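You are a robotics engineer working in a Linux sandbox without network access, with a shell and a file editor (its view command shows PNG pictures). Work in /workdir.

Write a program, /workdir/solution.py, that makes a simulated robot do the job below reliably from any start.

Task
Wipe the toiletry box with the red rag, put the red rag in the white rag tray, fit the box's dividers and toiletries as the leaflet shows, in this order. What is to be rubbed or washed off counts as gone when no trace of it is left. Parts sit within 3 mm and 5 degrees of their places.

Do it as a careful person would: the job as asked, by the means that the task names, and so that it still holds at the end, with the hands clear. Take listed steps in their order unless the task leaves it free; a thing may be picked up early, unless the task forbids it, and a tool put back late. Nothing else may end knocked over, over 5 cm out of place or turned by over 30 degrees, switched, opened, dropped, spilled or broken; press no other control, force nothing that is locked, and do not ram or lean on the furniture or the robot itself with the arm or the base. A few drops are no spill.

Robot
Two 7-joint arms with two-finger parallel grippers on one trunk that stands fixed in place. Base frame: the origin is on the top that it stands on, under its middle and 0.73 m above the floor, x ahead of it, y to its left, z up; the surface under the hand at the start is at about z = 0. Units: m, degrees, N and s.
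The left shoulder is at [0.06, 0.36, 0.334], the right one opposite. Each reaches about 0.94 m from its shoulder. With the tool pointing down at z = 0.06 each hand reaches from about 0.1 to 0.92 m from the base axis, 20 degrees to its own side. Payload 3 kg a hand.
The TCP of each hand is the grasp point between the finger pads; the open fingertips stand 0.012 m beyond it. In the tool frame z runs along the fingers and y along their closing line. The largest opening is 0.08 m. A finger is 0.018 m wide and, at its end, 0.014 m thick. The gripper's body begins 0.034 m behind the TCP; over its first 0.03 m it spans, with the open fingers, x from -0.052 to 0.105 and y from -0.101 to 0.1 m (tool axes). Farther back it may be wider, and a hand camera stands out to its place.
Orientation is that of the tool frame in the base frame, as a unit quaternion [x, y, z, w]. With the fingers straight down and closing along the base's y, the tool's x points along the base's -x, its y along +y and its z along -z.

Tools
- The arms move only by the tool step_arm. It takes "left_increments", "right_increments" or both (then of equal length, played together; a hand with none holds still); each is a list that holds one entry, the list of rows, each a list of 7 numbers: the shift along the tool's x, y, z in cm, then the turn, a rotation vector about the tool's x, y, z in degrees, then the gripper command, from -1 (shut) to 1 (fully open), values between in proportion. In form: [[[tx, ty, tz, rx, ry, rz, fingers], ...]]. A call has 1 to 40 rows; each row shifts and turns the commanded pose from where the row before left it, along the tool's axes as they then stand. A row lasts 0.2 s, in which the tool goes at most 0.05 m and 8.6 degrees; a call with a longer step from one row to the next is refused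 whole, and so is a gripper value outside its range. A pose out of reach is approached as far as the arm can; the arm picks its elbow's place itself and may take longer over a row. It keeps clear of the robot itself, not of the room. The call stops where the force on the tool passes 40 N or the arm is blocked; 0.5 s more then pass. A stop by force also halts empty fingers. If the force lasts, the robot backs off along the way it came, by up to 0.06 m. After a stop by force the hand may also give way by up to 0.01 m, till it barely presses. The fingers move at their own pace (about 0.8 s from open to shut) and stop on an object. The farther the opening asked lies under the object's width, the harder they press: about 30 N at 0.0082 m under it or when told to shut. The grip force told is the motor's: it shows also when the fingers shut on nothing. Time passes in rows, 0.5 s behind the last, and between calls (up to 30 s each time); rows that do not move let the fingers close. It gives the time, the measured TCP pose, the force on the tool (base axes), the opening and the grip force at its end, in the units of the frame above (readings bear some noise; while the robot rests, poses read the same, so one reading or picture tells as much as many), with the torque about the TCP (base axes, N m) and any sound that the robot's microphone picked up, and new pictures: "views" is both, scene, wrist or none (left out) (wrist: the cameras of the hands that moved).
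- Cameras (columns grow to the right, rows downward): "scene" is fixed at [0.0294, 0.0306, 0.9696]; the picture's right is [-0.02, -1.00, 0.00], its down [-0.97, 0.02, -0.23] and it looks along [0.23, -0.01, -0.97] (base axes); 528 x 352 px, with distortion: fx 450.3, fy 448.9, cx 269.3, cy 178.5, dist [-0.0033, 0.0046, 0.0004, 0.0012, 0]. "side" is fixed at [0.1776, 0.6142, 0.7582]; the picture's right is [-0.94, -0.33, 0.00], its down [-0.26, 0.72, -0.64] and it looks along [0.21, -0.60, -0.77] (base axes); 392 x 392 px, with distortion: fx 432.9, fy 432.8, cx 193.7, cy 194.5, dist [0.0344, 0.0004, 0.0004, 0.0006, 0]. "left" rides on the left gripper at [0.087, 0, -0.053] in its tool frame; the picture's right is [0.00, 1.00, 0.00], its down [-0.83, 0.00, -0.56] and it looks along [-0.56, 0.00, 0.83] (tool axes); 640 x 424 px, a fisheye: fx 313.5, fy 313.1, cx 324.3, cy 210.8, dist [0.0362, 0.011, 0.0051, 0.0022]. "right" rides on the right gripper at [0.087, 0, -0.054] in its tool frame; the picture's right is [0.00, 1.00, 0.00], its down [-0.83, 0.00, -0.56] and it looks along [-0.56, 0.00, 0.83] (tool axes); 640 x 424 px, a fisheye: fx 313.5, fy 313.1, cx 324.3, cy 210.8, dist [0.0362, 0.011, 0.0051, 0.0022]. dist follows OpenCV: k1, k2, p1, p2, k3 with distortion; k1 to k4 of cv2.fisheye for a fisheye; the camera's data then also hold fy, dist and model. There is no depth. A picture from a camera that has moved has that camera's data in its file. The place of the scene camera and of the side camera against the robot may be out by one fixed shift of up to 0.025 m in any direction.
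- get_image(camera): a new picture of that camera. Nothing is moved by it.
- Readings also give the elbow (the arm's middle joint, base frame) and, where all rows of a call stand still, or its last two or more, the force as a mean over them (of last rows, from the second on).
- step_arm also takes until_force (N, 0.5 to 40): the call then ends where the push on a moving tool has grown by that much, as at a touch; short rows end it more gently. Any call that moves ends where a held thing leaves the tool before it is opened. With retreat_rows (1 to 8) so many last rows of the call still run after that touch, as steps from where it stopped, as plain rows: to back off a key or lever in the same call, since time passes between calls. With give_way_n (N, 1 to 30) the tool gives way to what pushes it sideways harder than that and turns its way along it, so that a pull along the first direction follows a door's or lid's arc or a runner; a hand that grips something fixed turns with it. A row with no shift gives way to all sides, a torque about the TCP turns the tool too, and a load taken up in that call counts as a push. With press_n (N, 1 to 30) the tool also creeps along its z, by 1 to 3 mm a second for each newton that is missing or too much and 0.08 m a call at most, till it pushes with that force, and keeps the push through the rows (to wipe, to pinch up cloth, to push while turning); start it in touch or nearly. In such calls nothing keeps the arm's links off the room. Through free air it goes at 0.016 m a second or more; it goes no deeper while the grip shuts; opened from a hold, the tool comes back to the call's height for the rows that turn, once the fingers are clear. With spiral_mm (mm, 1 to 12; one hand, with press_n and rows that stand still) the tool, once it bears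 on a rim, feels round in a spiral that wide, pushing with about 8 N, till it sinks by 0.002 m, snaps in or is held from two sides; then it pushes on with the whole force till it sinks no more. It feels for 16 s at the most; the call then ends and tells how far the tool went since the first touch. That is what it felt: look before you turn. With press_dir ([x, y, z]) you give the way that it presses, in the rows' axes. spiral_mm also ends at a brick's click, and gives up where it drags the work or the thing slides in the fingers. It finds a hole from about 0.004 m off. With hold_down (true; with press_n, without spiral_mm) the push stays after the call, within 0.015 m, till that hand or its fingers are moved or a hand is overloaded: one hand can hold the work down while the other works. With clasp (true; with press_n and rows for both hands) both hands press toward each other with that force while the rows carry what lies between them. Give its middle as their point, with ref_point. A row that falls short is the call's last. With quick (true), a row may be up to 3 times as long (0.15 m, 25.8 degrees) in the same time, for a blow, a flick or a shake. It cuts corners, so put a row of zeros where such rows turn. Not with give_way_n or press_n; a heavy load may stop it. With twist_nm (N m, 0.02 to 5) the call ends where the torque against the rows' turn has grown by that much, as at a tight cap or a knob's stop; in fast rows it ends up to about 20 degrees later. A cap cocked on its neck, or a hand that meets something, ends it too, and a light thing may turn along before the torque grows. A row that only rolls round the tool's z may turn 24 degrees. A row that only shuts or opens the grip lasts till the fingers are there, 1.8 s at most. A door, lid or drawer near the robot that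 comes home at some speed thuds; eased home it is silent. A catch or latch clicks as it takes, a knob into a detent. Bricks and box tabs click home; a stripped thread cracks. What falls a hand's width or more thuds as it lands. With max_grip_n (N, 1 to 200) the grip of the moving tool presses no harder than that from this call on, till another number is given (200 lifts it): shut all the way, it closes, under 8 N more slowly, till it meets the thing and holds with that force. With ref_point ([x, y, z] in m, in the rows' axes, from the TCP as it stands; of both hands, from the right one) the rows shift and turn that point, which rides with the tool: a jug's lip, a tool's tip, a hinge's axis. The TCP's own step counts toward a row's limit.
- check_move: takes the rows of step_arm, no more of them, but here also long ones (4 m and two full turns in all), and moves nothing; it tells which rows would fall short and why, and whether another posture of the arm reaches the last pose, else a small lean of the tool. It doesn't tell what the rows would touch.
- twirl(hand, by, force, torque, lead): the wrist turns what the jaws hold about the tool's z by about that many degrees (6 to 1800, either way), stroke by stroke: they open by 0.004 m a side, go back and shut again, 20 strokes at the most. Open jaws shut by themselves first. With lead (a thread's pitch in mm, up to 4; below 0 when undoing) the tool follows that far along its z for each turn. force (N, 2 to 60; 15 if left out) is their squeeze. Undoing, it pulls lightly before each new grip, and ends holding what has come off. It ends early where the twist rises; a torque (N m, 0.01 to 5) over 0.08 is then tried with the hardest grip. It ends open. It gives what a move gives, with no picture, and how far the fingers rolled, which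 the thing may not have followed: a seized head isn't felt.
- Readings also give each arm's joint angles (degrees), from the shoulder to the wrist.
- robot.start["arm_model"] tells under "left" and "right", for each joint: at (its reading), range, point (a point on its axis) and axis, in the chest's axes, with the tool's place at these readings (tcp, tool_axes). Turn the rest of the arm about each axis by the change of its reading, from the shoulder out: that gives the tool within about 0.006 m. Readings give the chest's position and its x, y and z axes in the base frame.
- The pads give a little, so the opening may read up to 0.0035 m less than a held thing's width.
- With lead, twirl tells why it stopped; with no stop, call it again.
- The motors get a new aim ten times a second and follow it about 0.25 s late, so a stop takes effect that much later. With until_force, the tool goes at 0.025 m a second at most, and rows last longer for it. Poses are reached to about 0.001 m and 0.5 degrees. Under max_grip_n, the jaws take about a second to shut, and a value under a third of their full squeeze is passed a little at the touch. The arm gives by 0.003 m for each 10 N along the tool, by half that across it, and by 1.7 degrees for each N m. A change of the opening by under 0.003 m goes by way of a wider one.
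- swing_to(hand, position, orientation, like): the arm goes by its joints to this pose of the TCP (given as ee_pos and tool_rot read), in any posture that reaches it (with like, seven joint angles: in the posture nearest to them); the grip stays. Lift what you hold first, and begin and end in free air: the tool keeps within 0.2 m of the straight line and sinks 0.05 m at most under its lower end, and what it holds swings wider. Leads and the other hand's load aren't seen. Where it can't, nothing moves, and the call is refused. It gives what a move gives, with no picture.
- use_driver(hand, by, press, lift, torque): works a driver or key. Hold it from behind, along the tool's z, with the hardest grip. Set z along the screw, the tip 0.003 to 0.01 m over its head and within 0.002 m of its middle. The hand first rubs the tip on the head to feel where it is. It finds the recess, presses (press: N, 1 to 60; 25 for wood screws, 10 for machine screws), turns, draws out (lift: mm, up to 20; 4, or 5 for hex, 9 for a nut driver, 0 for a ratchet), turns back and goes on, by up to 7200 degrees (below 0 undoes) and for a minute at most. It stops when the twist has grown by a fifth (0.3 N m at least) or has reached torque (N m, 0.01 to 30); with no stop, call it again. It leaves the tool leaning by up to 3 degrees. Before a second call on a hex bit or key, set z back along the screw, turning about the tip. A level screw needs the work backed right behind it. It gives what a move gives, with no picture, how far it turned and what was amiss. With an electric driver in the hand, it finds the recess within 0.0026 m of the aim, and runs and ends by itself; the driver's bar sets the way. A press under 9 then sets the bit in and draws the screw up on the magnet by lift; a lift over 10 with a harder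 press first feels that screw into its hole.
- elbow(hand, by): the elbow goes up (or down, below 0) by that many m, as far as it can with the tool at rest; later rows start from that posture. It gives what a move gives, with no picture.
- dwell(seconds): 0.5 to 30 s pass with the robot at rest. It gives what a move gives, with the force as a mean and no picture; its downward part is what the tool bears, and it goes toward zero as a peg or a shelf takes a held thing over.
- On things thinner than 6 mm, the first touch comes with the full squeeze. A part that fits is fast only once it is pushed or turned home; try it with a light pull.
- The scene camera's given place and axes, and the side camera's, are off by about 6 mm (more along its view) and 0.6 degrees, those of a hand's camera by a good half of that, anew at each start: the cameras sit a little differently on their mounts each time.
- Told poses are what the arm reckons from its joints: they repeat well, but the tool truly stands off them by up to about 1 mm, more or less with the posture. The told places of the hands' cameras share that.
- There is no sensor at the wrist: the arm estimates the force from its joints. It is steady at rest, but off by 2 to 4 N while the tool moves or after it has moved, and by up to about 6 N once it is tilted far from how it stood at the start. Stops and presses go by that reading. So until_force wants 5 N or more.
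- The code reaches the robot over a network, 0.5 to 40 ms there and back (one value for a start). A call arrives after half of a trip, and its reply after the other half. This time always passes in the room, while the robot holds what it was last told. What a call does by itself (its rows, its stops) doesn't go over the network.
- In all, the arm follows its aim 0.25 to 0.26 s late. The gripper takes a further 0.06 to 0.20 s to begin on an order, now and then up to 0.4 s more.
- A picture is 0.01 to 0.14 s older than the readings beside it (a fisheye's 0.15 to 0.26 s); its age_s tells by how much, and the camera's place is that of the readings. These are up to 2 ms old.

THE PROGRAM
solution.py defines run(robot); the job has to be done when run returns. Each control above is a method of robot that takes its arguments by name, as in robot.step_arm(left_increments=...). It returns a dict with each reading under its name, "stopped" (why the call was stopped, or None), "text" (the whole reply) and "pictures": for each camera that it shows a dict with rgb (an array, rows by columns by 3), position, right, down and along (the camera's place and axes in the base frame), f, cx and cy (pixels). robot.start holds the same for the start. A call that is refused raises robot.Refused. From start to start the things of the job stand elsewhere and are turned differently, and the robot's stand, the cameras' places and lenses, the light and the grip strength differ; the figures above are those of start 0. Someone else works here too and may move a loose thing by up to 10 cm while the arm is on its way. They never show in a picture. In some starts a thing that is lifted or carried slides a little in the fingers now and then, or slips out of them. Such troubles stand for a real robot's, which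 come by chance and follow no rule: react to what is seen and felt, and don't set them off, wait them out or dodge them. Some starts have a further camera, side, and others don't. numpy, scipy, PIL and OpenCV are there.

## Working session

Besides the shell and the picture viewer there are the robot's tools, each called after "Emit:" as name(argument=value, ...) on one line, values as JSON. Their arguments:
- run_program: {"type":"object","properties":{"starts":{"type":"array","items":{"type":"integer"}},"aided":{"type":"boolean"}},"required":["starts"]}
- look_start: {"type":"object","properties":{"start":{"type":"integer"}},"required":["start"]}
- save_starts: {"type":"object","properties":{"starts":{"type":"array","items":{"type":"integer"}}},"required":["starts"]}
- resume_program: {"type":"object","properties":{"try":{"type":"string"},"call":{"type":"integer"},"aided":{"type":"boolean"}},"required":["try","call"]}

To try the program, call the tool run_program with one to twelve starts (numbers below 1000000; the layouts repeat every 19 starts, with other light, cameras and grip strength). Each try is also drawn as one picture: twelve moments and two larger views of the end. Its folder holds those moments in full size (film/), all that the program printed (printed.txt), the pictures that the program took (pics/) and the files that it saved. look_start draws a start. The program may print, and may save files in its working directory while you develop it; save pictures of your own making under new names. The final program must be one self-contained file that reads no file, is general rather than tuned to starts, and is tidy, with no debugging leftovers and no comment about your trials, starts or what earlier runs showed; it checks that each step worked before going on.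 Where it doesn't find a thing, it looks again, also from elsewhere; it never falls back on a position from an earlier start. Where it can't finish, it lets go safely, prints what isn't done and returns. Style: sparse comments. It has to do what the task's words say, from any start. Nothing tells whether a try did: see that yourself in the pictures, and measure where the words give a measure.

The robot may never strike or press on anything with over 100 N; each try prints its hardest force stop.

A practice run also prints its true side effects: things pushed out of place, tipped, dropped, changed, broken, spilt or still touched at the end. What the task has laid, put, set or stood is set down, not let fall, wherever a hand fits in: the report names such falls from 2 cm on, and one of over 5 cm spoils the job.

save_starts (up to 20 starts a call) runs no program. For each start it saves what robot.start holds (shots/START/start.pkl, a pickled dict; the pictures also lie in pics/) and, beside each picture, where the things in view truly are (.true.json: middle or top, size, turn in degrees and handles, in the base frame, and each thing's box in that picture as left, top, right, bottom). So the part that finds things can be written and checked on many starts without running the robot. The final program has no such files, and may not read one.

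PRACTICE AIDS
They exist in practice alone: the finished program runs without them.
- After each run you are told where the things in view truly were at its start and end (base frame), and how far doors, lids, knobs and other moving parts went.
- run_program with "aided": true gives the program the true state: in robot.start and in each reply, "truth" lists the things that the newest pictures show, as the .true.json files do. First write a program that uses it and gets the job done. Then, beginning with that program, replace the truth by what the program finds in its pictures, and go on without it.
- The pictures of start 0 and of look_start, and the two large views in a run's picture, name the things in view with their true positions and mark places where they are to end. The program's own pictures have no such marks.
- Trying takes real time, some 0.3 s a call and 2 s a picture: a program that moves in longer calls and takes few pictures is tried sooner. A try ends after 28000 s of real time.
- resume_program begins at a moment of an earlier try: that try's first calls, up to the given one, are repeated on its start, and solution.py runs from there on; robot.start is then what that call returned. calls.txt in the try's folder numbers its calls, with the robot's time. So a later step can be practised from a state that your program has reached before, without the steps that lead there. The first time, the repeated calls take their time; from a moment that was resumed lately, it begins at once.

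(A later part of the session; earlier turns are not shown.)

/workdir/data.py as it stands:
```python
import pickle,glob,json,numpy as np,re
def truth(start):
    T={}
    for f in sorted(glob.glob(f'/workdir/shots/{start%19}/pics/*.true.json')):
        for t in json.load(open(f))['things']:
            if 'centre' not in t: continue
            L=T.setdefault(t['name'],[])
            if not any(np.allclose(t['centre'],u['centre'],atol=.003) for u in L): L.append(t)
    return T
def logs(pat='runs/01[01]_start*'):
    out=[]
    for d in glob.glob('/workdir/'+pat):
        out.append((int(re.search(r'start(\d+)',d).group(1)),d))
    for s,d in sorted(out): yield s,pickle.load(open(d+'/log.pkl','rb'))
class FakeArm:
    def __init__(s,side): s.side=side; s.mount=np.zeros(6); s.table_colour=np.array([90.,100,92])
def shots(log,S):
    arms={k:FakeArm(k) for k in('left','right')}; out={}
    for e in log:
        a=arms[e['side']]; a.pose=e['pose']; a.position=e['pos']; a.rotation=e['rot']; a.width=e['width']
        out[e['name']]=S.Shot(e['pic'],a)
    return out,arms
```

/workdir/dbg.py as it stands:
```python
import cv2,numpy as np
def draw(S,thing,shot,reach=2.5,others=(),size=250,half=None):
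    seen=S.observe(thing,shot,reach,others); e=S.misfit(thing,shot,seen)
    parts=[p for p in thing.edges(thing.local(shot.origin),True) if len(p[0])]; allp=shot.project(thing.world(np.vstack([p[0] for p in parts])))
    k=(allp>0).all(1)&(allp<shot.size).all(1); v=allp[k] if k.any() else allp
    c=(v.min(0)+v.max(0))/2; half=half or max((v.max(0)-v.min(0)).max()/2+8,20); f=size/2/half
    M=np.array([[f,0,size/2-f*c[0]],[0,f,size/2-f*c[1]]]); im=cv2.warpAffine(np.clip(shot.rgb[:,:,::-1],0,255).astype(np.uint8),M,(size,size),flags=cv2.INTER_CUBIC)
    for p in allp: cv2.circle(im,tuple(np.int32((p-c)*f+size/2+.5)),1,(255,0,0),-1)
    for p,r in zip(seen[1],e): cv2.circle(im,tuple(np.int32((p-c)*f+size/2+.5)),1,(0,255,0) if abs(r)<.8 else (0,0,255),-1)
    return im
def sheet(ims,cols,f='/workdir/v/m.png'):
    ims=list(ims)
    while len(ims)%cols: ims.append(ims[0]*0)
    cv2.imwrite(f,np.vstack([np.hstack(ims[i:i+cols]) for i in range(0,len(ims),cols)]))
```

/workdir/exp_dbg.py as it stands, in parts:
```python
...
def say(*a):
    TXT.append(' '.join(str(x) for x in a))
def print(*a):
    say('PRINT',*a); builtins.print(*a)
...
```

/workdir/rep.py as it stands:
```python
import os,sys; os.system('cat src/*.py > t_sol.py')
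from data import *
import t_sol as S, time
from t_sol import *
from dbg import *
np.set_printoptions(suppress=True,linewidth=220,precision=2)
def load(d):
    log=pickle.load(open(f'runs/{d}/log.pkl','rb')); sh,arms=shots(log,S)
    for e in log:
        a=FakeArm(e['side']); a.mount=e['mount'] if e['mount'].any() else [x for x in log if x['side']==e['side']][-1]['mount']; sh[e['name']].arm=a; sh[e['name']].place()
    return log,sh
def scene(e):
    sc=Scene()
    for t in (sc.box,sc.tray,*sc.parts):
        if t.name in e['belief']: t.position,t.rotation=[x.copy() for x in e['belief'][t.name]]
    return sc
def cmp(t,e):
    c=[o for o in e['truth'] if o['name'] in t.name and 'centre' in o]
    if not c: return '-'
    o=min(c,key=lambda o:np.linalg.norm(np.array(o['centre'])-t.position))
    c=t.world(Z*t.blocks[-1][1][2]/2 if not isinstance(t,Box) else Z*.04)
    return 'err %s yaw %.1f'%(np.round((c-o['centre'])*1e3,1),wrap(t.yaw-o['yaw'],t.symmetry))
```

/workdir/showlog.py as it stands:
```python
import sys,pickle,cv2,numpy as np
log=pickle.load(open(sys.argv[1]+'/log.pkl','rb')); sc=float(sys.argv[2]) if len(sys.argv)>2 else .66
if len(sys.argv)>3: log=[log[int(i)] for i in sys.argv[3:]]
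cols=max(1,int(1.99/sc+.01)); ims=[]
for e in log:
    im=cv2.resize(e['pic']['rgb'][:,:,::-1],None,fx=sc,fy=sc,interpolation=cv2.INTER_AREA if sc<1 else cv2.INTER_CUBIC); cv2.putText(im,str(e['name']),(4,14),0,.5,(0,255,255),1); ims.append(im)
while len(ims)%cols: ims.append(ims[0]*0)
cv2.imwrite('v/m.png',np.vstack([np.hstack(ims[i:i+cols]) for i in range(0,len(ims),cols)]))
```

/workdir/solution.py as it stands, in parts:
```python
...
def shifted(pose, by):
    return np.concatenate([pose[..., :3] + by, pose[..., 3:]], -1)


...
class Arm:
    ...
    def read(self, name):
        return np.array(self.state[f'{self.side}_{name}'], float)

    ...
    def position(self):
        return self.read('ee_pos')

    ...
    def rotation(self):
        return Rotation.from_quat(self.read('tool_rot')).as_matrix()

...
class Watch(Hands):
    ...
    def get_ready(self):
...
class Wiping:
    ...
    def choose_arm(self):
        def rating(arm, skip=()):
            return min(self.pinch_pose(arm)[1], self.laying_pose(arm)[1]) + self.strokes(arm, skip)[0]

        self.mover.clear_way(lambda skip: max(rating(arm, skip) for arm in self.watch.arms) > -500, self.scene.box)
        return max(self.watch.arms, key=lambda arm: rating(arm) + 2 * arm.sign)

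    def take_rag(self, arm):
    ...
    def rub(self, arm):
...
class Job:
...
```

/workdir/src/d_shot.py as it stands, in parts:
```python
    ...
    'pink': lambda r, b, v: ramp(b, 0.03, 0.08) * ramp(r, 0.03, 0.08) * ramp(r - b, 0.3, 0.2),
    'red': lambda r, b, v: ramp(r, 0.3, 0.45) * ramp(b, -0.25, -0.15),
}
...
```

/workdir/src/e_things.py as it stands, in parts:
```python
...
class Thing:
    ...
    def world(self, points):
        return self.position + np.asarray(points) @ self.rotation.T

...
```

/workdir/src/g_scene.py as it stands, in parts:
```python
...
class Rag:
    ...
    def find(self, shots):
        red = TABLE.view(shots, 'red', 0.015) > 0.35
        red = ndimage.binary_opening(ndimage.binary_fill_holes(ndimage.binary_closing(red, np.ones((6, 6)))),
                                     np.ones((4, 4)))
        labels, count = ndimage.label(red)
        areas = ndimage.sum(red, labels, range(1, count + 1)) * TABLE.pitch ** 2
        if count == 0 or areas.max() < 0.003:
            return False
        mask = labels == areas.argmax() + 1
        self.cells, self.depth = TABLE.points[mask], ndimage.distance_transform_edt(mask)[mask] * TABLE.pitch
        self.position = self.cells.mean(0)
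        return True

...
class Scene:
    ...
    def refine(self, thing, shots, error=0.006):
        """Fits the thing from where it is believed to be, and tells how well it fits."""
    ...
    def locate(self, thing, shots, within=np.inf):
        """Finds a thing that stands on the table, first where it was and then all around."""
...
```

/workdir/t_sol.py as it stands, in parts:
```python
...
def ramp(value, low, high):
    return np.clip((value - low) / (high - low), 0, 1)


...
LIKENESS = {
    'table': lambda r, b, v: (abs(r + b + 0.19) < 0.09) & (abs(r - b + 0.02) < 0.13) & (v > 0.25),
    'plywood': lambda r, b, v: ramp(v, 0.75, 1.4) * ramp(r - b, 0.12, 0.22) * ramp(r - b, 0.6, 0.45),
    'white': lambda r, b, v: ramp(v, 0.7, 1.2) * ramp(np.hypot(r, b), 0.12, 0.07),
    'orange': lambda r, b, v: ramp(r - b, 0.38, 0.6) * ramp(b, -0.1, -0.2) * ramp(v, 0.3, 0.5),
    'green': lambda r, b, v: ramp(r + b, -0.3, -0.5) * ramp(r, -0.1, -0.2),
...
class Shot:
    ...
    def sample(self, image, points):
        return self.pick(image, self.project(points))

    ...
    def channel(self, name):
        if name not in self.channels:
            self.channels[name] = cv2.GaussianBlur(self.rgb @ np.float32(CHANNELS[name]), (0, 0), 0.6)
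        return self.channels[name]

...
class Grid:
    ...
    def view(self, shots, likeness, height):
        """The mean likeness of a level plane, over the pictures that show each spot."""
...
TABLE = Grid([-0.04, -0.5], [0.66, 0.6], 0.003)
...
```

Emit:
run_program(starts=[5,1], aided=true)

```text
start 5: the program ran to its end; ended at 194 s after 119 calls; force stops 0; side effects: none; picture: runs/017_start5/film.png
truly, at the start (base frame, m): red rag middle [0.305, 0.362, 0.017], its own corners [[0.24, 0.418, 0.001], [0.245, 0.37, 0.001], [0.364, 0.278, 0.001], [0.358, 0.434, 0.016]], 43% lying open; toiletry box middle [0.366, 0.135, 0.04], turned 21.0 degrees; white rag tray top [0.435, 0.365, 0.004], turned -90.0 degrees; short divider middle [0.358, -0.051, 0.03], turned -1.0 degrees; short divider middle [0.357, -0.091, 0.03], turned -1.0 degrees; long divider middle [0.356, -0.131, 0.03], turned -1.0 degrees; toner bottle middle [0.48, -0.026, 0.069], turned -172.0 degrees; lotion bottle middle [0.474, -0.203, 0.055], turned 100.0 degrees; balm pot middle [0.263, -0.19, 0.034], turned -92.0 degrees; toiletry leaflet middle [0.629, 0.13, 0.133], turned -90.0 degrees; white rag tray middle [0.435, 0.365, 0.013], turned -90.0 degrees; divider holder middle [0.357, -0.091, 0.01], turned -1.0 degrees; ring peg middle [0.435, -0.27, 0.028], turned -90.0 degrees; ring peg middle [0.435, -0.31, 0.028], turned -90.0 degrees; tall side middle [0.29, -0.28, 0.081], turned 0.0 degrees; ring peg middle [0.435, -0.35, 0.028], turned -90.0 degrees
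truly, at the end (base frame, m): red rag middle [0.432, 0.351, 0.023], its own corners [[0.442, 0.333, 0.007], [0.451, 0.294, 0.005], [0.462, 0.41, 0.015], [0.43, 0.422, 0.005]], 23% lying open; toiletry box middle [0.29, 0.091, 0.04], turned 22.0 degrees; white rag tray top [0.435, 0.365, 0.004], turned -90.0 degrees; short divider middle [0.358, -0.051, 0.03], turned -1.0 degrees; short divider middle [0.357, -0.091, 0.03], turned -1.0 degrees; long divider middle [0.356, -0.131, 0.03], turned -1.0 degrees; toner bottle middle [0.48, -0.026, 0.069], turned -172.0 degrees; lotion bottle middle [0.474, -0.203, 0.055], turned 100.0 degrees; balm pot middle [0.263, -0.19, 0.034], turned -92.0 degrees; low wall middle [0.29, -0.48, 0.049], turned 0.0 degrees; low wall middle [0.29, -0.44, 0.049], turned 0.0 degrees; drawer knob middle [0.435, -0.51, 0.028], turned 90.0 degrees; drawer knob middle [0.435, -0.463, 0.028], turned 90.0 degrees; low wall middle [0.29, -0.4, 0.049], turned 0.0 degrees; cubby base middle [0.382, -0.68, 0.009], turned -90.0 degrees; upper divider middle [0.29, -0.36, 0.068], turned 0.0 degrees
Stopped: the rag is not to be found. Not done: put the rag in its tray; fit the first short divider; fit the second short divider; fit the long divider; fit the balm pot; fit the lotion bottle; fit the toner bottle

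start 1: the program ran to its end; ended at 127 s after 66 calls; force stops 0; side effects: none; picture: runs/017_start1/film.png
truly, at the start (base frame, m): red rag middle [0.255, 0.312, 0.017], its own corners [[0.19, 0.368, 0.001], [0.195, 0.32, 0.001], [0.314, 0.228, 0.001], [0.308, 0.384, 0.016]], 43% lying open; toiletry box middle [0.203, 0.1, 0.04], turned 11.0 degrees; white rag tray top [0.385, 0.315, 0.004], turned -90.0 degrees; short divider middle [0.197, -0.045, 0.03], turned -9.0 degrees; short divider middle [0.191, -0.084, 0.03], turned -9.0 degrees; long divider middle [0.185, -0.124, 0.03], turned -9.0 degrees; toner bottle middle [0.357, -0.242, 0.069], turned -148.0 degrees; lotion bottle middle [0.43, -0.174, 0.055], turned -163.0 degrees; balm pot middle [0.061, -0.218, 0.034], turned 136.0 degrees; light switch rocker middle [0.685, 0.4, 0.463], turned to 7.0 degrees (shut -7.0, open 7.0); white rag tray middle [0.385, 0.315, 0.013], turned -90.0 degrees; toiletry leaflet middle [0.571, 0.152, 0.133], turned -90.0 degrees; ring peg middle [0.385, -0.32, 0.028], turned -90.0 degrees; ring peg middle [0.385, -0.36, 0.028], turned -90.0 degrees; ring peg middle [0.385, -0.4, 0.028], turned -90.0 degrees
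truly, at the end (base frame, m): red rag middle [0.395, 0.322, 0.023], its own corners [[0.432, 0.324, 0.006], [0.364, 0.374, 0.005], [0.378, 0.265, 0.005], [0.437, 0.302, 0.005]], 26% lying open; toiletry box middle [0.203, 0.1, 0.04], turned 11.0 degrees; white rag tray top [0.385, 0.315, 0.004], turned -90.0 degrees; short divider middle [0.197, -0.045, 0.03], turned -9.0 degrees; short divider middle [0.191, -0.084, 0.03], turned -9.0 degrees; long divider middle [0.185, -0.124, 0.03], turned -9.0 degrees; toner bottle middle [0.357, -0.242, 0.069], turned -148.0 degrees; lotion bottle middle [0.43, -0.174, 0.055], turned -163.0 degrees; balm pot middle [0.061, -0.218, 0.034], turned 136.0 degrees; white rag tray middle [0.385, 0.315, 0.013], turned -90.0 degrees; light switch rocker middle [0.685, 0.4, 0.463], turned to 7.0 degrees (shut -7.0, open 7.0); toiletry leaflet middle [0.571, 0.152, 0.133], turned -90.0 degrees; address label middle [0.23, 0.75, 0.075], turned -90.0 degrees; label feeder middle [0.256, 0.75, 0.038], turned -90.0 degrees
truly, parts that move: light switch rocker turns from -7 (shut) to 7 (open) degrees: 7 at the start, 7 to 7 on the way, 7 at the end
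Trying again: no clear way for the arm
AttributeError("'NoneType' object has no attribute 'unwound'")
```

```bash
cd /workdir; tail -n +8 runs/017_start5/trace.txt | cut -c1-190; tail -n +17 runs/017_start1/trace.txt | cut -c1-190 | head -40; python3 showlog.py runs/017_start5 0.49 7 8 9 10 11 12 13 14
```

```text
     confirm toiletry box   -> True err [ 0.4 -1.4 -0.1] yaw 0.3 tilt 0/0
     locate toiletry box  -> True err [ 0.4 -1.4 -0.1] yaw 0.3 tilt 0/0
     locate rag tray  -> True 
     locate rag  -> True 
     locate long divider  -> True err [ 0.9 -0.2  0. ] yaw -0.5 tilt 0/0
     locate first short divider  -> True err [ 0.7 -0.5  0.1] yaw -0.4 tilt 0/0
     locate second short divider  -> True err [ 0.9 -0.3  0.3] yaw -0.5 tilt 0/0
     locate balm pot  -> True err [ 0.3 -0.3  0.8] yaw -0.0 tilt 0/0
     locate lotion bottle  -> True err [0.  0.1 1.2] yaw 0.0 tilt 0/0
     locate toner bottle  -> True err [ 0.1 -0.5 -0. ] yaw -0.3 tilt 0/0
t61 snap 7 look_at<find left [365.4 360.4 207.8] [-0. 34.  0.] w80.0 
     locate rag   -> True 
t65   play left 2 {'until_force': 6} [339.1 355.   17. ] F [0.6 0.6 3.4] w64.0 stopped in row 2 (left hand): the force on the tool changed by as much as was asked; the c
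t69   play left 7 {'press_n': 4} [339.4 355.5  16.3] F [ 0.6 -0.7  3.6] w2.2 
t78   play left 1 {'until_force': 6} [366.5 133.4  22.9] F [0.5 0.3 2.6] w2.2 stopped in row 1 (left hand): the force on the tool changed by as much as was asked; the c
t84   play left 28 {'press_n': 5.5} [316.3  92.5  22.6] F [1.4 1.7 6.6] w2.2 
t89   play left 22 {'press_n': 5.5} [365.6 133.9  22.8] F [0.2 1.2 2.7] w2.2 
t102 snap 8 look_at<find right [404.5 116.1 206.7] [-25.  34.   0.] w80.0 
     confirm toiletry box   -> True err [ 2.  -0.8 -1.1] yaw 0.2 tilt 0/0
     locate toiletry box   -> True err [ 2.  -0.8 -1.1] yaw 0.2 tilt 0/0
t108 snap 9 look_at<is_clean right [352.1 173.6 117.6] [111.2  34.    0. ] w80.0 
t131 snap 10 look_at<find left [336.  399.1 207.8] [75. 34.  0.] w40.2 
     locate rag   -> False 
t138 snap 11 survey<search right [ 402.2 -220.1  357. ] [ 0. 34.  0.] w80.0 
t141 snap 12 survey<search right [342.8  19.9 327. ] [ 0. 34.  0.] w80.0 
t147 snap 13 survey<search left [402.8 360.2 357.5] [ 0. 34.  0.] w40.2 
     locate rag  -> False 
t152 snap 14 survey<search right [ 463.5 -300.   337.1] [ 0. 34.  0.] w80.0 
t155 snap 15 survey<search right [403.3 -60.3 306.5] [ 0. 34.  0.] w80.0 
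t161 snap 16 survey<search left [461.7 279.  336.1] [ 0. 34.  0.] w40.2 
     locate rag  -> False 
t167 snap 17 survey<search right [ 434.  -130.2  337.9] [ 0. 34.  0.] w80.0 
t170 snap 18 survey<search right [373.1 110.  308.5] [ 0. 34.  0.] w80.0 
t177 snap 19 survey<search left [432.9 449.4 337.7] [ 0. 34.  0.] w40.2 
     locate rag  -> False 
t182 snap 20 survey<search right [ 503.3 -220.1  357. ] [ 0. 34.  0.] w80.0 
t185 snap 21 survey<search right [441.1  19.6 327. ] [ 0. 34.  0.] w80.0 
t192 snap 22 survey<search left [502.3 359.7 357.3] [ 0. 34.  0.] w40.2 
     locate rag  -> False 
PRINT Stopped: the rag is not to be found. Not done: put the rag in its tray; fit the first short divider; fit the second short divider; fit the long divider; fit the balm pot; fit the lotio
     locate toner bottle  -> True err [-1.5 -1.   0.4] yaw -0.1 tilt 0/0
t60 snap 7 look_at<find right [275.1 307.2 233.1] [165.  10.   0.] w79.9 
     locate rag   -> True 
t64   play right 2 {'until_force': 6} [274.8 304.4  16.2] F [0.4 1.2 1.2] w64.0 stopped in row 2 (right hand): the force on the tool changed by as much as was asked; the 
t67   play right 7 {'press_n': 4} [274.6 304.9  16. ] F [1.5 0.7 3.9] w2.2 
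t77   play right 1 {'until_force': 6} [204.2  93.9  21.5] F [0.9 0.5 3.2] w2.2 stopped in row 1 (right hand): the force on the tool changed by as much as was asked; the 
t82   play right 25 {'press_n': 5.5} [167.5  68.2  21. ] F [ 4.  -0.7  5.2] w2.2 
t87   play right 21 {'press_n': 5.5} [203.7  94.4  21.2] F [1.1 0.9 5.8] w2.2 
t101 snap 8 look_at<find left [244.8 105.6 207.6] [10. 34.  0.] w79.9 
     confirm toiletry box   -> True err [ 0.4 -1.4 -0.8] yaw 0.3 tilt 0/0
     locate toiletry box   -> True err [ 0.4 -1.4 -0.8] yaw 0.3 tilt 0/0
     confirm first short divider   -> True err [ 0.3 -1.1 -0.1] yaw -0.0 tilt 0/0
     locate first short divider   -> True err [ 0.3 -1.1 -0.1] yaw -0.0 tilt 0/0
     confirm second short divider   -> True err [ 0.4 -0.8 -0.2] yaw -0.1 tilt 0/0
     locate second short divider   -> True err [ 0.4 -0.8 -0.2] yaw -0.1 tilt 0/0
     confirm long divider   -> True err [ 0.5 -0.8 -0.5] yaw -0.1 tilt 0/0
     locate long divider   -> True err [ 0.5 -0.8 -0.5] yaw -0.1 tilt 0/0
t103 snap 9 look_at<is_clean left [241.  118.1 117.4] [26.3 34.   0. ] w79.9 
t126 snap 10 look_at<find right [271.8 304.7 231.9] [90. 10.  0.] w40.2 
     locate rag   -> False 
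PRINT Trying again: no clear way for the arm
Traceback (most recent call last):
  File "solution.py", line 1651, in run
    try: _run(robot)
         ~~~~^^^^^^^
  File "solution.py", line 1595, in run
    job.do()
    ~~~~~~^^
  File "solution.py", line 1583, in do
    self.attempt(self.steps[0][1])
    ~~~~~~~~~~~~^^^^^^^^^^^^^^^^^^
  File "solution.py", line 1575, in attempt
    return step()
  File "solution.py", line 1232, in stow
    pose, rating = self.laying_pose(arm)
                   ~~~~~~~~~~~~~~~~^^^^^
  File "solution.py", line 1154, in laying_pose
    return self.best(arm, poses, costs, 0.04, [tray])
           ~~~~~~~~~^^^^^^^^^^^^^^^^^^^^^^^^^^^^^^^^^
  File "solution.py", line 1139, in best
```

View /workdir/v/m.png

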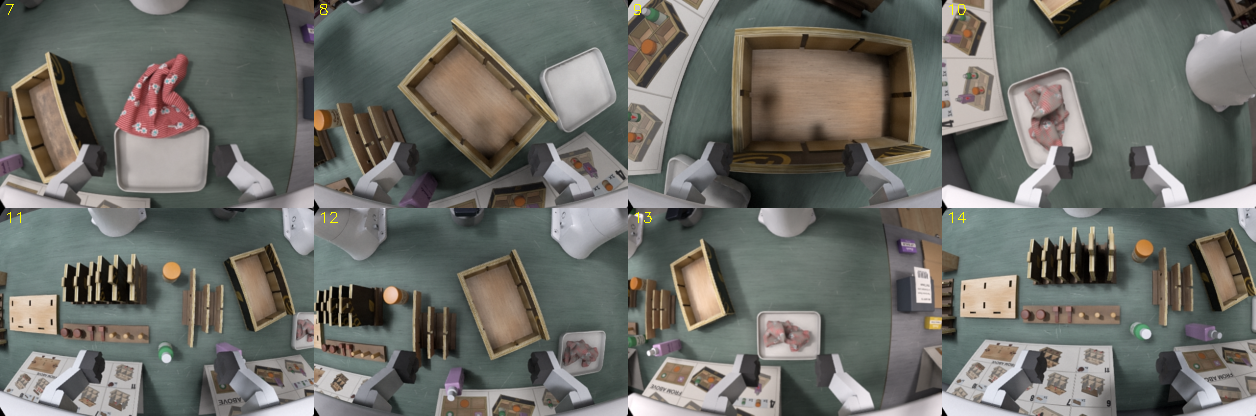

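```bash
cd /workdir && cat > t1.py <<'E'
from rep import *
ims=[]
for run,ks in (('017_start5',(7,10,13)),('017_start1',(7,10))):
    log,sh=load(run)
    for k in ks:
        s=sh[k]; e=log[k]; rag=[t for t in e['truth'] if t['name']=='red rag'][0]
        g=Grid(np.array(rag['centre'][:2])-.125,np.array(rag['centre'][:2])+.125,.001).points+Z*.02
        im=np.clip(s.sample(s.rgb,g)[:,:,::-1],0,255).astype(np.uint8)
        r=s.sample(s.red,g); b=s.sample(s.blue,g)
        f=lambda v:cv2.applyColorMap(np.uint8(np.clip(v,0,1)*255),cv2.COLORMAP_JET)
        ims+=[np.vstack([im,f((r+.1)/.5),f((b+.3)/.5)])]
sheet(ims,5)
E
python3 t1.py
```

```text
(no output)
```

View /workdir/v/m.png

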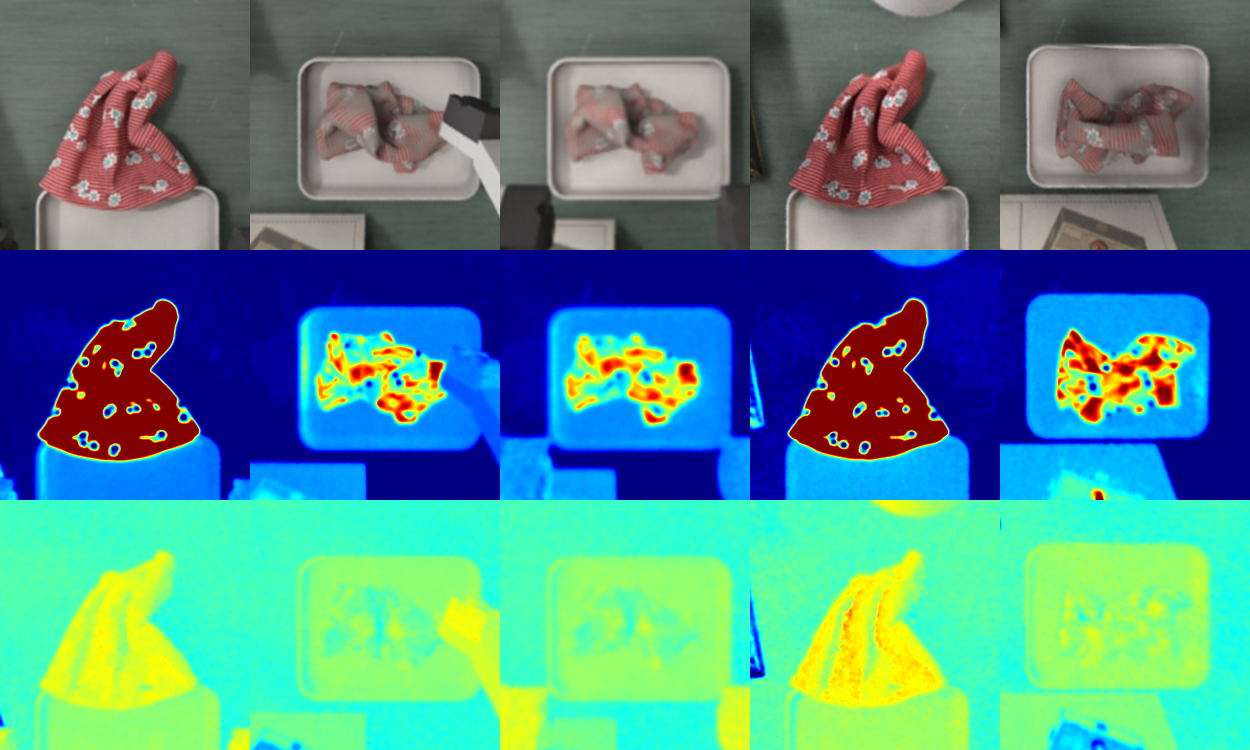

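```bash
cd /workdir && cat > t1.py <<'E'
from rep import *
ims=[]
S.LIKENESS['dusty']=lambda r,b,v: ramp(r,.07,.12)*ramp(b+.1*r,-.1,-.07)*ramp(b,.04,.01)*ramp(v,.3,.5)
for run,ks in (('017_start5',(11,12,13)),('017_start1',(0,1,10))):
    log,sh=load(run)
    s=[sh[k] for k in ks]; g=TABLE.points+Z*.015
    ims+=[np.vstack([np.clip(s[1].sample(s[1].rgb,g)[:,:,::-1],0,255).astype(np.uint8),cv2.applyColorMap(np.uint8(TABLE.view(s,'dusty',.015)*255),cv2.COLORMAP_JET)])]
    ims[-1]=cv2.resize(ims[-1],None,fx=1.5,fy=1.5)
sheet(ims,2)
E
python3 t1.py
```

```text
(no output)
```

View /workdir/v/m.png

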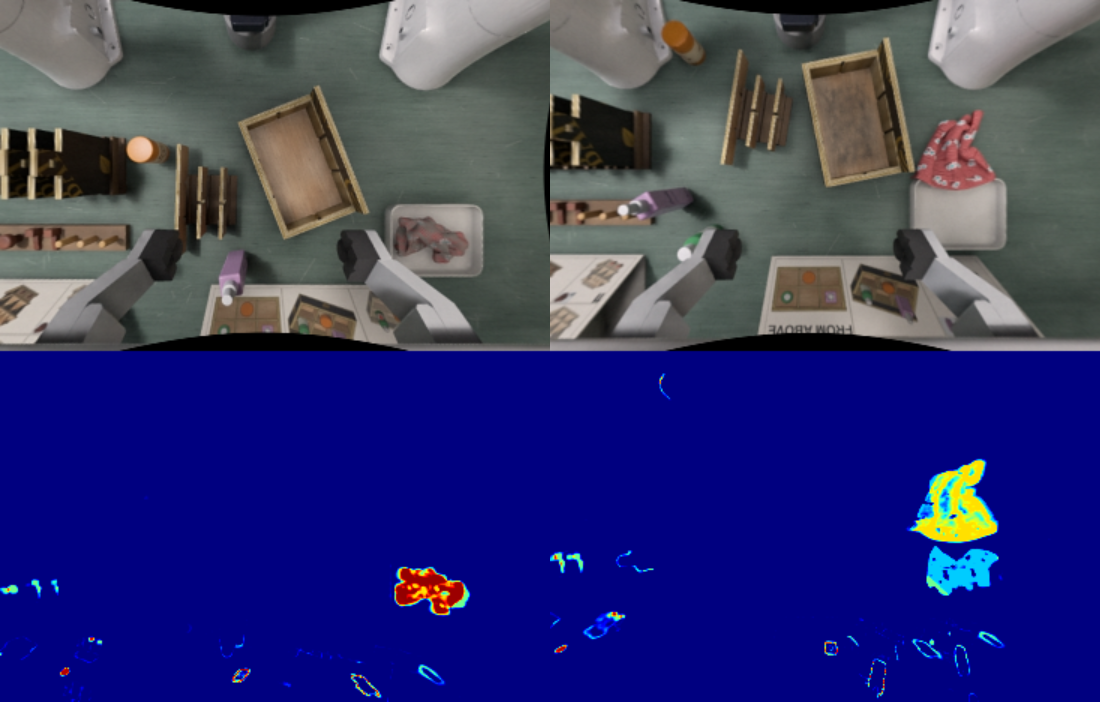

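```bash
cd /workdir && cat > t1.py <<'E'
from rep import *
ims=[]
for run,ks in (('017_start5',(4,8,9)),('017_start1',(4,8,9))):
    log,sh=load(run)
    for k in ks:
        s=sh[k]; sc=scene(log[9]); sc.refine(sc.box,[s]); b=sc.box
        g=b.world(Grid([-.103,-.063],[.103,.063],.0005).points.transpose(1,0,2)+Z*.006)
        rgb=s.sample(s.rgb,g); sm=cv2.GaussianBlur(rgb,(0,0),2)+4
        c=np.log(sm[...,0]/sm[...,2]); l=np.log(cv2.GaussianBlur(rgb,(0,0),1).mean(2)+4)
        d=cv2.GaussianBlur(l,(0,0),2)-cv2.GaussianBlur(l,(0,0),6)
        f=lambda v:cv2.applyColorMap(np.uint8(np.clip(v,0,1)*255),cv2.COLORMAP_JET)
        ims+=[np.hstack([np.clip(rgb[:,:,::-1]*1.2,0,255).astype(np.uint8),f((c-.1)/.6),cv2.cvtColor(np.uint8(np.clip(128+d*1200,0,255)),cv2.COLOR_GRAY2BGR)])]
sheet(ims,1)
E
python3 t1.py
```

```text
(no output)
```

View /workdir/v/m.png

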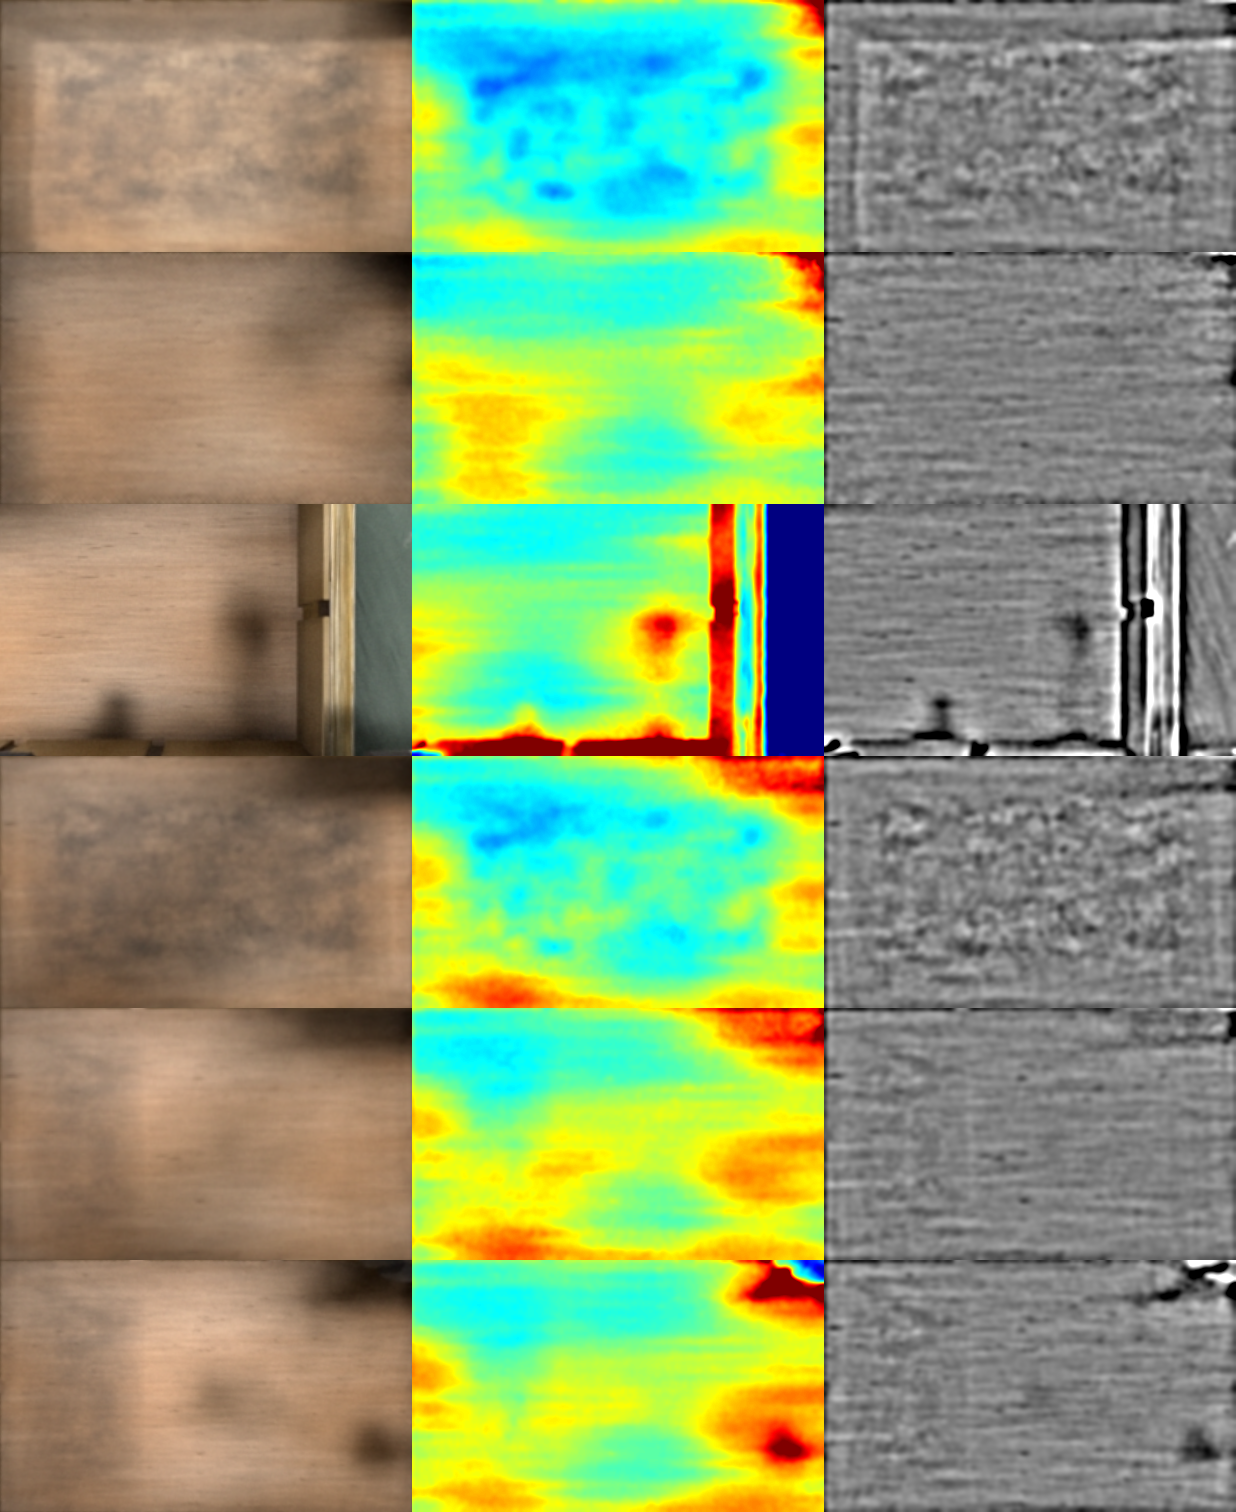

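```bash
cd /workdir && cat > t1.py <<'E'
from rep import *
FLOOR=Grid([-.09,-.052],[.09,.052],.001).points+Z*.006
def speckle(box,shot):
    pts=box.world(FLOOR); l=np.log(shot.sample(shot.channel('any'),pts)+4)
    d=ndimage.gaussian_filter(l,(.7,.7))-ndimage.gaussian_filter(l,(2.5,.7))
    return np.clip(d,-.03,.03)
ims=[]
g=lambda v:cv2.cvtColor(np.uint8(np.clip(128+v.T*3000,0,255)),cv2.COLOR_GRAY2BGR)
f=lambda v:cv2.applyColorMap(np.uint8(np.clip(v.T,0,1)*255),cv2.COLORMAP_JET)
for run,ks in (('017_start5',(8,9,12)),('017_start1',(8,9,10))):
    log,sh=load(run); bs=[]
    for k in (3,4,5,6):
        sc=scene(log[7]); sc.refine(sc.box,[sh[k]]); bs.append(speckle(sc.box,sh[k]))
    B=np.mean(bs,0); row=[np.vstack([g(B),f(np.sqrt(ndimage.gaussian_filter(B*B,9))*50)])]
    for k in ks:
        sc=scene(log[9]); sc.locate(sc.box,[sh[k]]); A=speckle(sc.box,sh[k])
        R=ndimage.gaussian_filter(A*B,9)/(ndimage.gaussian_filter(B*B,9)+2e-5)
        print(run,k,R[14:-14,12:-12].max().round(2),R[14:-14,12:-12].mean().round(2)); row.append(np.vstack([g(A),f(R*2)]))
    ims+=[cv2.resize(r,None,fx=1.7,fy=1.7) for r in row]
sheet(ims,4)
E
python3 t1.py
```

```text
017_start5 8 0.29 0.06
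017_start5 9 0.8 0.07
017_start5 12 0.26 0.04
017_start1 8 0.46 0.12
017_start1 9 0.54 0.13
017_start1 10 0.07 0.0
```

View /workdir/v/m.png

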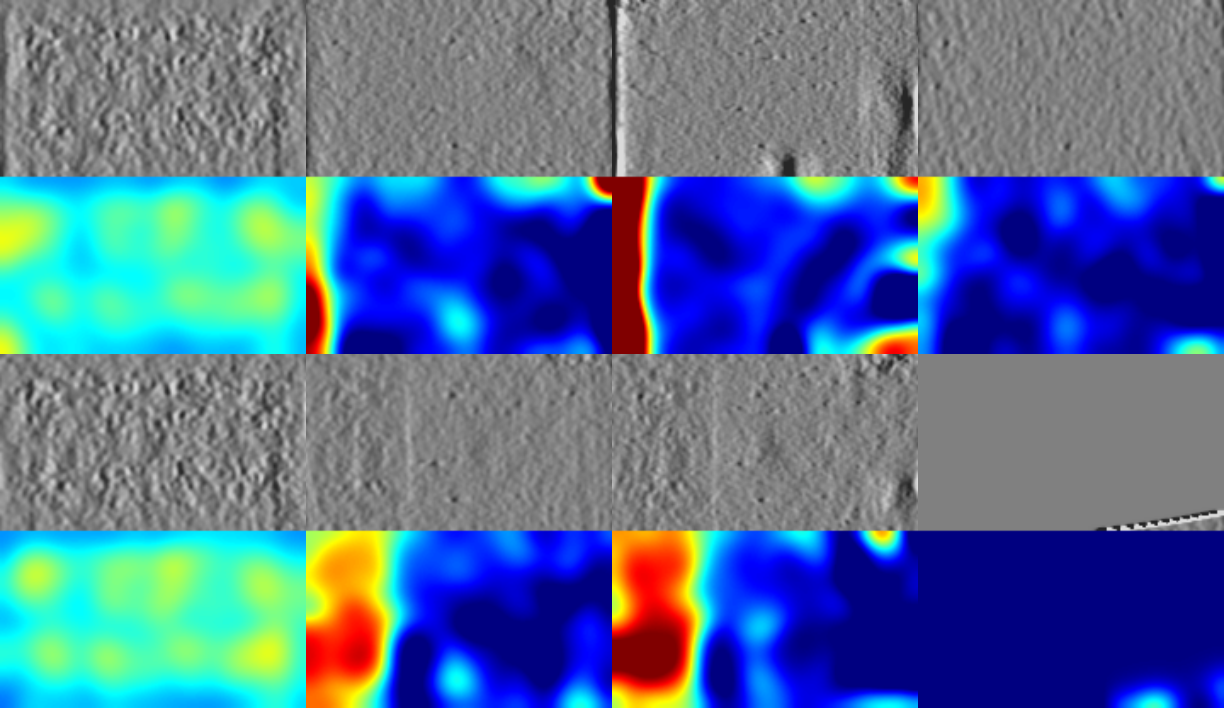

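```bash
cd /workdir && python3 - <<'E'
def sub(p,*pairs):
    s=open(p).read()
    for a,b in pairs:
        assert s.count(a)==1,(p,a,s.count(a))
        s=s.replace(a,b)
    open(p,'w').write(s)
sub('src/d_shot.py',("    'red': lambda r, b, v: ramp(r, 0.3, 0.45) * ramp(b, -0.25, -0.15),","    'red': lambda r, b, v: ramp(r, 0.07, 0.12) * ramp(abs(b + 0.035) - 0.1 * r, 0.065, 0.035) * ramp(v, 0.25, 0.4),"))
sub('src/g_scene.py',("areas.max() < 0.003","areas.max() < 0.002"))
open('sub.py','w').write('''def sub(p,*pairs):
    s=open(p).read()
    for a,b in pairs:
        assert s.count(a)==1,(p,a,s.count(a))
        s=s.replace(a,b)
    open(p,'w').write(s)
def between(p,a,b,new):
    s=open(p).read(); i=s.index(a); j=s.index(b,i) if b else len(s); open(p,'w').write(s[:i]+new+s[j:])
''')
E
cat > exp_c.py <<'E'
def do(self):
    w,wp,box=self.watch,self.wiping,self.scene.box
    w.get_ready(); arm=wp.choose_arm(); other=w.left if arm is w.right else w.right; wp.take_rag(arm)
    if box.position[0]>.33: plans=[[(a,0),(-a,0)]*n for a,n in((.008,1),(.008,6),(.025,2),(.025,4),(.04,2),(.04,3),(.055,2))]
    elif box.position[0]>.24: plans=[[(0,y),(.06,y),(-.06,y),(0,y)] for y in(-.032,-.032,-.032,0,.02)]
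    else: plans=[None]*4
    std=wp.strokes
    for p in plans:
        if p:
            r,way=std(arm); mid=way[0].copy(); mid[:2]=box.position[:2]
            ww=np.array([shifted(mid,box.rotation@[x,y,0]) for x,y in [(0,p[0][1])]+p+[(0,p[0][1])]])
            wp.strokes=lambda a,s=(),ww=ww:(1,ww)
        wp.rub(arm); w.find(other,box); say('PLAN',p)
    self.steps=[]
Job.do=do
E
cat src/*.py exp_dbg.py exp_c.py > solution.py && python3 -c "import solution"
```

```text
(no output)
```

Emit:
run_program(starts=[5,9,1], aided=true)

```text
start 5: the program ran to its end; ended at 297 s after 138 calls; force stops 0; side effects: red rag is still touched; picture: runs/018_start5/film.png
truly, at the start (base frame, m): red rag middle [0.305, 0.362, 0.017], its own corners [[0.24, 0.418, 0.001], [0.245, 0.37, 0.001], [0.364, 0.278, 0.001], [0.358, 0.434, 0.016]], 43% lying open; toiletry box middle [0.366, 0.135, 0.04], turned 21.0 degrees; white rag tray top [0.435, 0.365, 0.004], turned -90.0 degrees; short divider middle [0.358, -0.051, 0.03], turned -1.0 degrees; short divider middle [0.357, -0.091, 0.03], turned -1.0 degrees; long divider middle [0.356, -0.131, 0.03], turned -1.0 degrees; toner bottle middle [0.48, -0.026, 0.069], turned -172.0 degrees; lotion bottle middle [0.474, -0.203, 0.055], turned 100.0 degrees; balm pot middle [0.263, -0.19, 0.034], turned -92.0 degrees; toiletry leaflet middle [0.629, 0.13, 0.133], turned -90.0 degrees; white rag tray middle [0.435, 0.365, 0.013], turned -90.0 degrees; divider holder middle [0.357, -0.091, 0.01], turned -1.0 degrees; ring peg middle [0.435, -0.27, 0.028], turned -90.0 degrees; ring peg middle [0.435, -0.31, 0.028], turned -90.0 degrees; tall side middle [0.29, -0.28, 0.081], turned 0.0 degrees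; ring peg middle [0.435, -0.35, 0.028], turned -90.0 degrees
truly, at the end (base frame, m): red rag middle [0.366, 0.503, 0.329], its own corners [[0.365, 0.522, 0.26], [0.351, 0.478, 0.264], [0.41, 0.492, 0.298], [0.418, 0.506, 0.297]], 18% lying open; toiletry box middle [0.366, 0.135, 0.04], turned 21.0 degrees; white rag tray top [0.435, 0.365, 0.004], turned -90.0 degrees; short divider middle [0.358, -0.051, 0.03], turned -1.0 degrees; short divider middle [0.357, -0.091, 0.03], turned -1.0 degrees; long divider middle [0.356, -0.131, 0.03], turned -1.0 degrees; toner bottle middle [0.48, -0.026, 0.069], turned -172.0 degrees; lotion bottle middle [0.474, -0.203, 0.055], turned 100.0 degrees; balm pot middle [0.263, -0.19, 0.034], turned -92.0 degrees; low wall middle [0.29, -0.48, 0.049], turned 0.0 degrees; low wall middle [0.29, -0.44, 0.049], turned 0.0 degrees; drawer knob middle [0.435, -0.51, 0.028], turned 90.0 degrees; drawer knob middle [0.435, -0.463, 0.028], turned 90.0 degrees; low wall middle [0.29, -0.4, 0.049], turned 0.0 degrees; cubby base middle [0.382, -0.68, 0.009], turned -90.0 degrees; upper divider middle [0.29, -0.36, 0.068], turned 0.0 degrees

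start 9: the program ran to its end; ended at 242 s after 110 calls; force stops 0; side effects: red rag is still touched; picture: runs/018_start9/film.png
truly, at the start (base frame, m): red rag middle [0.305, 0.362, 0.017], its own corners [[0.24, 0.418, 0.001], [0.245, 0.37, 0.001], [0.364, 0.278, 0.001], [0.358, 0.434, 0.016]], 43% lying open; toiletry box middle [0.28, 0.119, 0.04], turned -90.0 degrees; white rag tray top [0.435, 0.365, 0.004], turned -90.0 degrees; short divider middle [0.224, -0.056, 0.03], turned -26.0 degrees; short divider middle [0.206, -0.092, 0.03], turned -26.0 degrees; long divider middle [0.189, -0.128, 0.03], turned -26.0 degrees; toner bottle middle [0.362, -0.208, 0.069], turned 10.0 degrees; lotion bottle middle [0.524, -0.155, 0.055], turned -6.0 degrees; balm pot middle [0.373, -0.097, 0.034], turned -45.0 degrees; toiletry leaflet middle [0.624, 0.123, 0.133], turned -88.0 degrees; white rag tray middle [0.435, 0.365, 0.013], turned -90.0 degrees; ring peg middle [0.435, -0.27, 0.028], turned -90.0 degrees; ring peg middle [0.435, -0.31, 0.028], turned -90.0 degrees
truly, at the end (base frame, m): red rag middle [0.346, -0.59, 0.331], its own corners [[0.354, -0.578, 0.269], [0.41, -0.581, 0.269], [0.34, -0.524, 0.319], [0.295, -0.596, 0.295]], 21% lying open; toiletry box middle [0.28, 0.119, 0.04], turned -90.0 degrees; white rag tray top [0.435, 0.365, 0.004], turned -90.0 degrees; short divider middle [0.224, -0.056, 0.03], turned -26.0 degrees; short divider middle [0.206, -0.092, 0.03], turned -26.0 degrees; long divider middle [0.189, -0.128, 0.03], turned -26.0 degrees; toner bottle middle [0.362, -0.208, 0.069], turned 10.0 degrees; lotion bottle middle [0.524, -0.155, 0.055], turned -6.0 degrees; balm pot middle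 [0.373, -0.097, 0.034], turned -45.0 degrees; low wall middle [0.29, -0.48, 0.049], turned 0.0 degrees; low wall middle [0.29, -0.44, 0.049], turned 0.0 degrees; drawer knob middle [0.435, -0.51, 0.028], turned 90.0 degrees; drawer knob middle [0.435, -0.463, 0.028], turned 90.0 degrees; low wall middle [0.29, -0.4, 0.049], turned 0.0 degrees; cubby base middle [0.382, -0.68, 0.009], turned -90.0 degrees; upper divider middle [0.29, -0.36, 0.068], turned 0.0 degrees

start 1: the program ran to its end; ended at 225 s after 94 calls; force stops 0; side effects: red rag is still touched; picture: runs/018_start1/film.png
truly, at the start (base frame, m): red rag middle [0.255, 0.312, 0.017], its own corners [[0.19, 0.368, 0.001], [0.195, 0.32, 0.001], [0.314, 0.228, 0.001], [0.308, 0.384, 0.016]], 43% lying open; toiletry box middle [0.203, 0.1, 0.04], turned 11.0 degrees; white rag tray top [0.385, 0.315, 0.004], turned -90.0 degrees; short divider middle [0.197, -0.045, 0.03], turned -9.0 degrees; short divider middle [0.191, -0.084, 0.03], turned -9.0 degrees; long divider middle [0.185, -0.124, 0.03], turned -9.0 degrees; toner bottle middle [0.357, -0.242, 0.069], turned -148.0 degrees; lotion bottle middle [0.43, -0.174, 0.055], turned -163.0 degrees; balm pot middle [0.061, -0.218, 0.034], turned 136.0 degrees; light switch rocker middle [0.685, 0.4, 0.463], turned to 7.0 degrees (shut -7.0, open 7.0); white rag tray middle [0.385, 0.315, 0.013], turned -90.0 degrees; toiletry leaflet middle [0.571, 0.152, 0.133], turned -90.0 degrees; ring peg middle [0.385, -0.32, 0.028], turned -90.0 degrees; ring peg middle [0.385, -0.36, 0.028], turned -90.0 degrees; ring peg middle [0.385, -0.4, 0.028], turned -90.0 degrees
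truly, at the end (base frame, m): red rag middle [0.352, -0.585, 0.33], its own corners [[0.353, -0.618, 0.256], [0.361, -0.607, 0.269], [0.293, -0.562, 0.315], [0.301, -0.553, 0.299]], 18% lying open; toiletry box middle [0.203, 0.1, 0.04], turned 11.0 degrees; white rag tray top [0.385, 0.315, 0.004], turned -90.0 degrees; short divider middle [0.197, -0.045, 0.03], turned -9.0 degrees; short divider middle [0.191, -0.084, 0.03], turned -9.0 degrees; long divider middle [0.185, -0.124, 0.03], turned -9.0 degrees; toner bottle middle [0.357, -0.242, 0.069], turned -148.0 degrees; lotion bottle middle [0.43, -0.174, 0.055], turned -163.0 degrees; balm pot middle [0.061, -0.218, 0.034], turned 136.0 degrees; drawer knob middle [0.385, -0.56, 0.028], turned 90.0 degrees; low wall middle [0.24, -0.53, 0.049], turned 0.0 degrees; light switch rocker middle [0.685, 0.4, 0.463], turned to 7.0 degrees (shut -7.0, open 7.0); drawer knob middle [0.385, -0.513, 0.028], turned 90.0 degrees; low wall middle [0.24, -0.49, 0.049], turned 0.0 degrees; upper divider middle [0.24, -0.41, 0.068], turned 0.0 degrees; low wall middle [0.24, -0.45, 0.049], turned 0.0 degrees
truly, parts that move: light switch rocker turns from -7 (shut) to 7 (open) degrees: 7 at the start, 7 to 7 on the way, 7 at the end
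```

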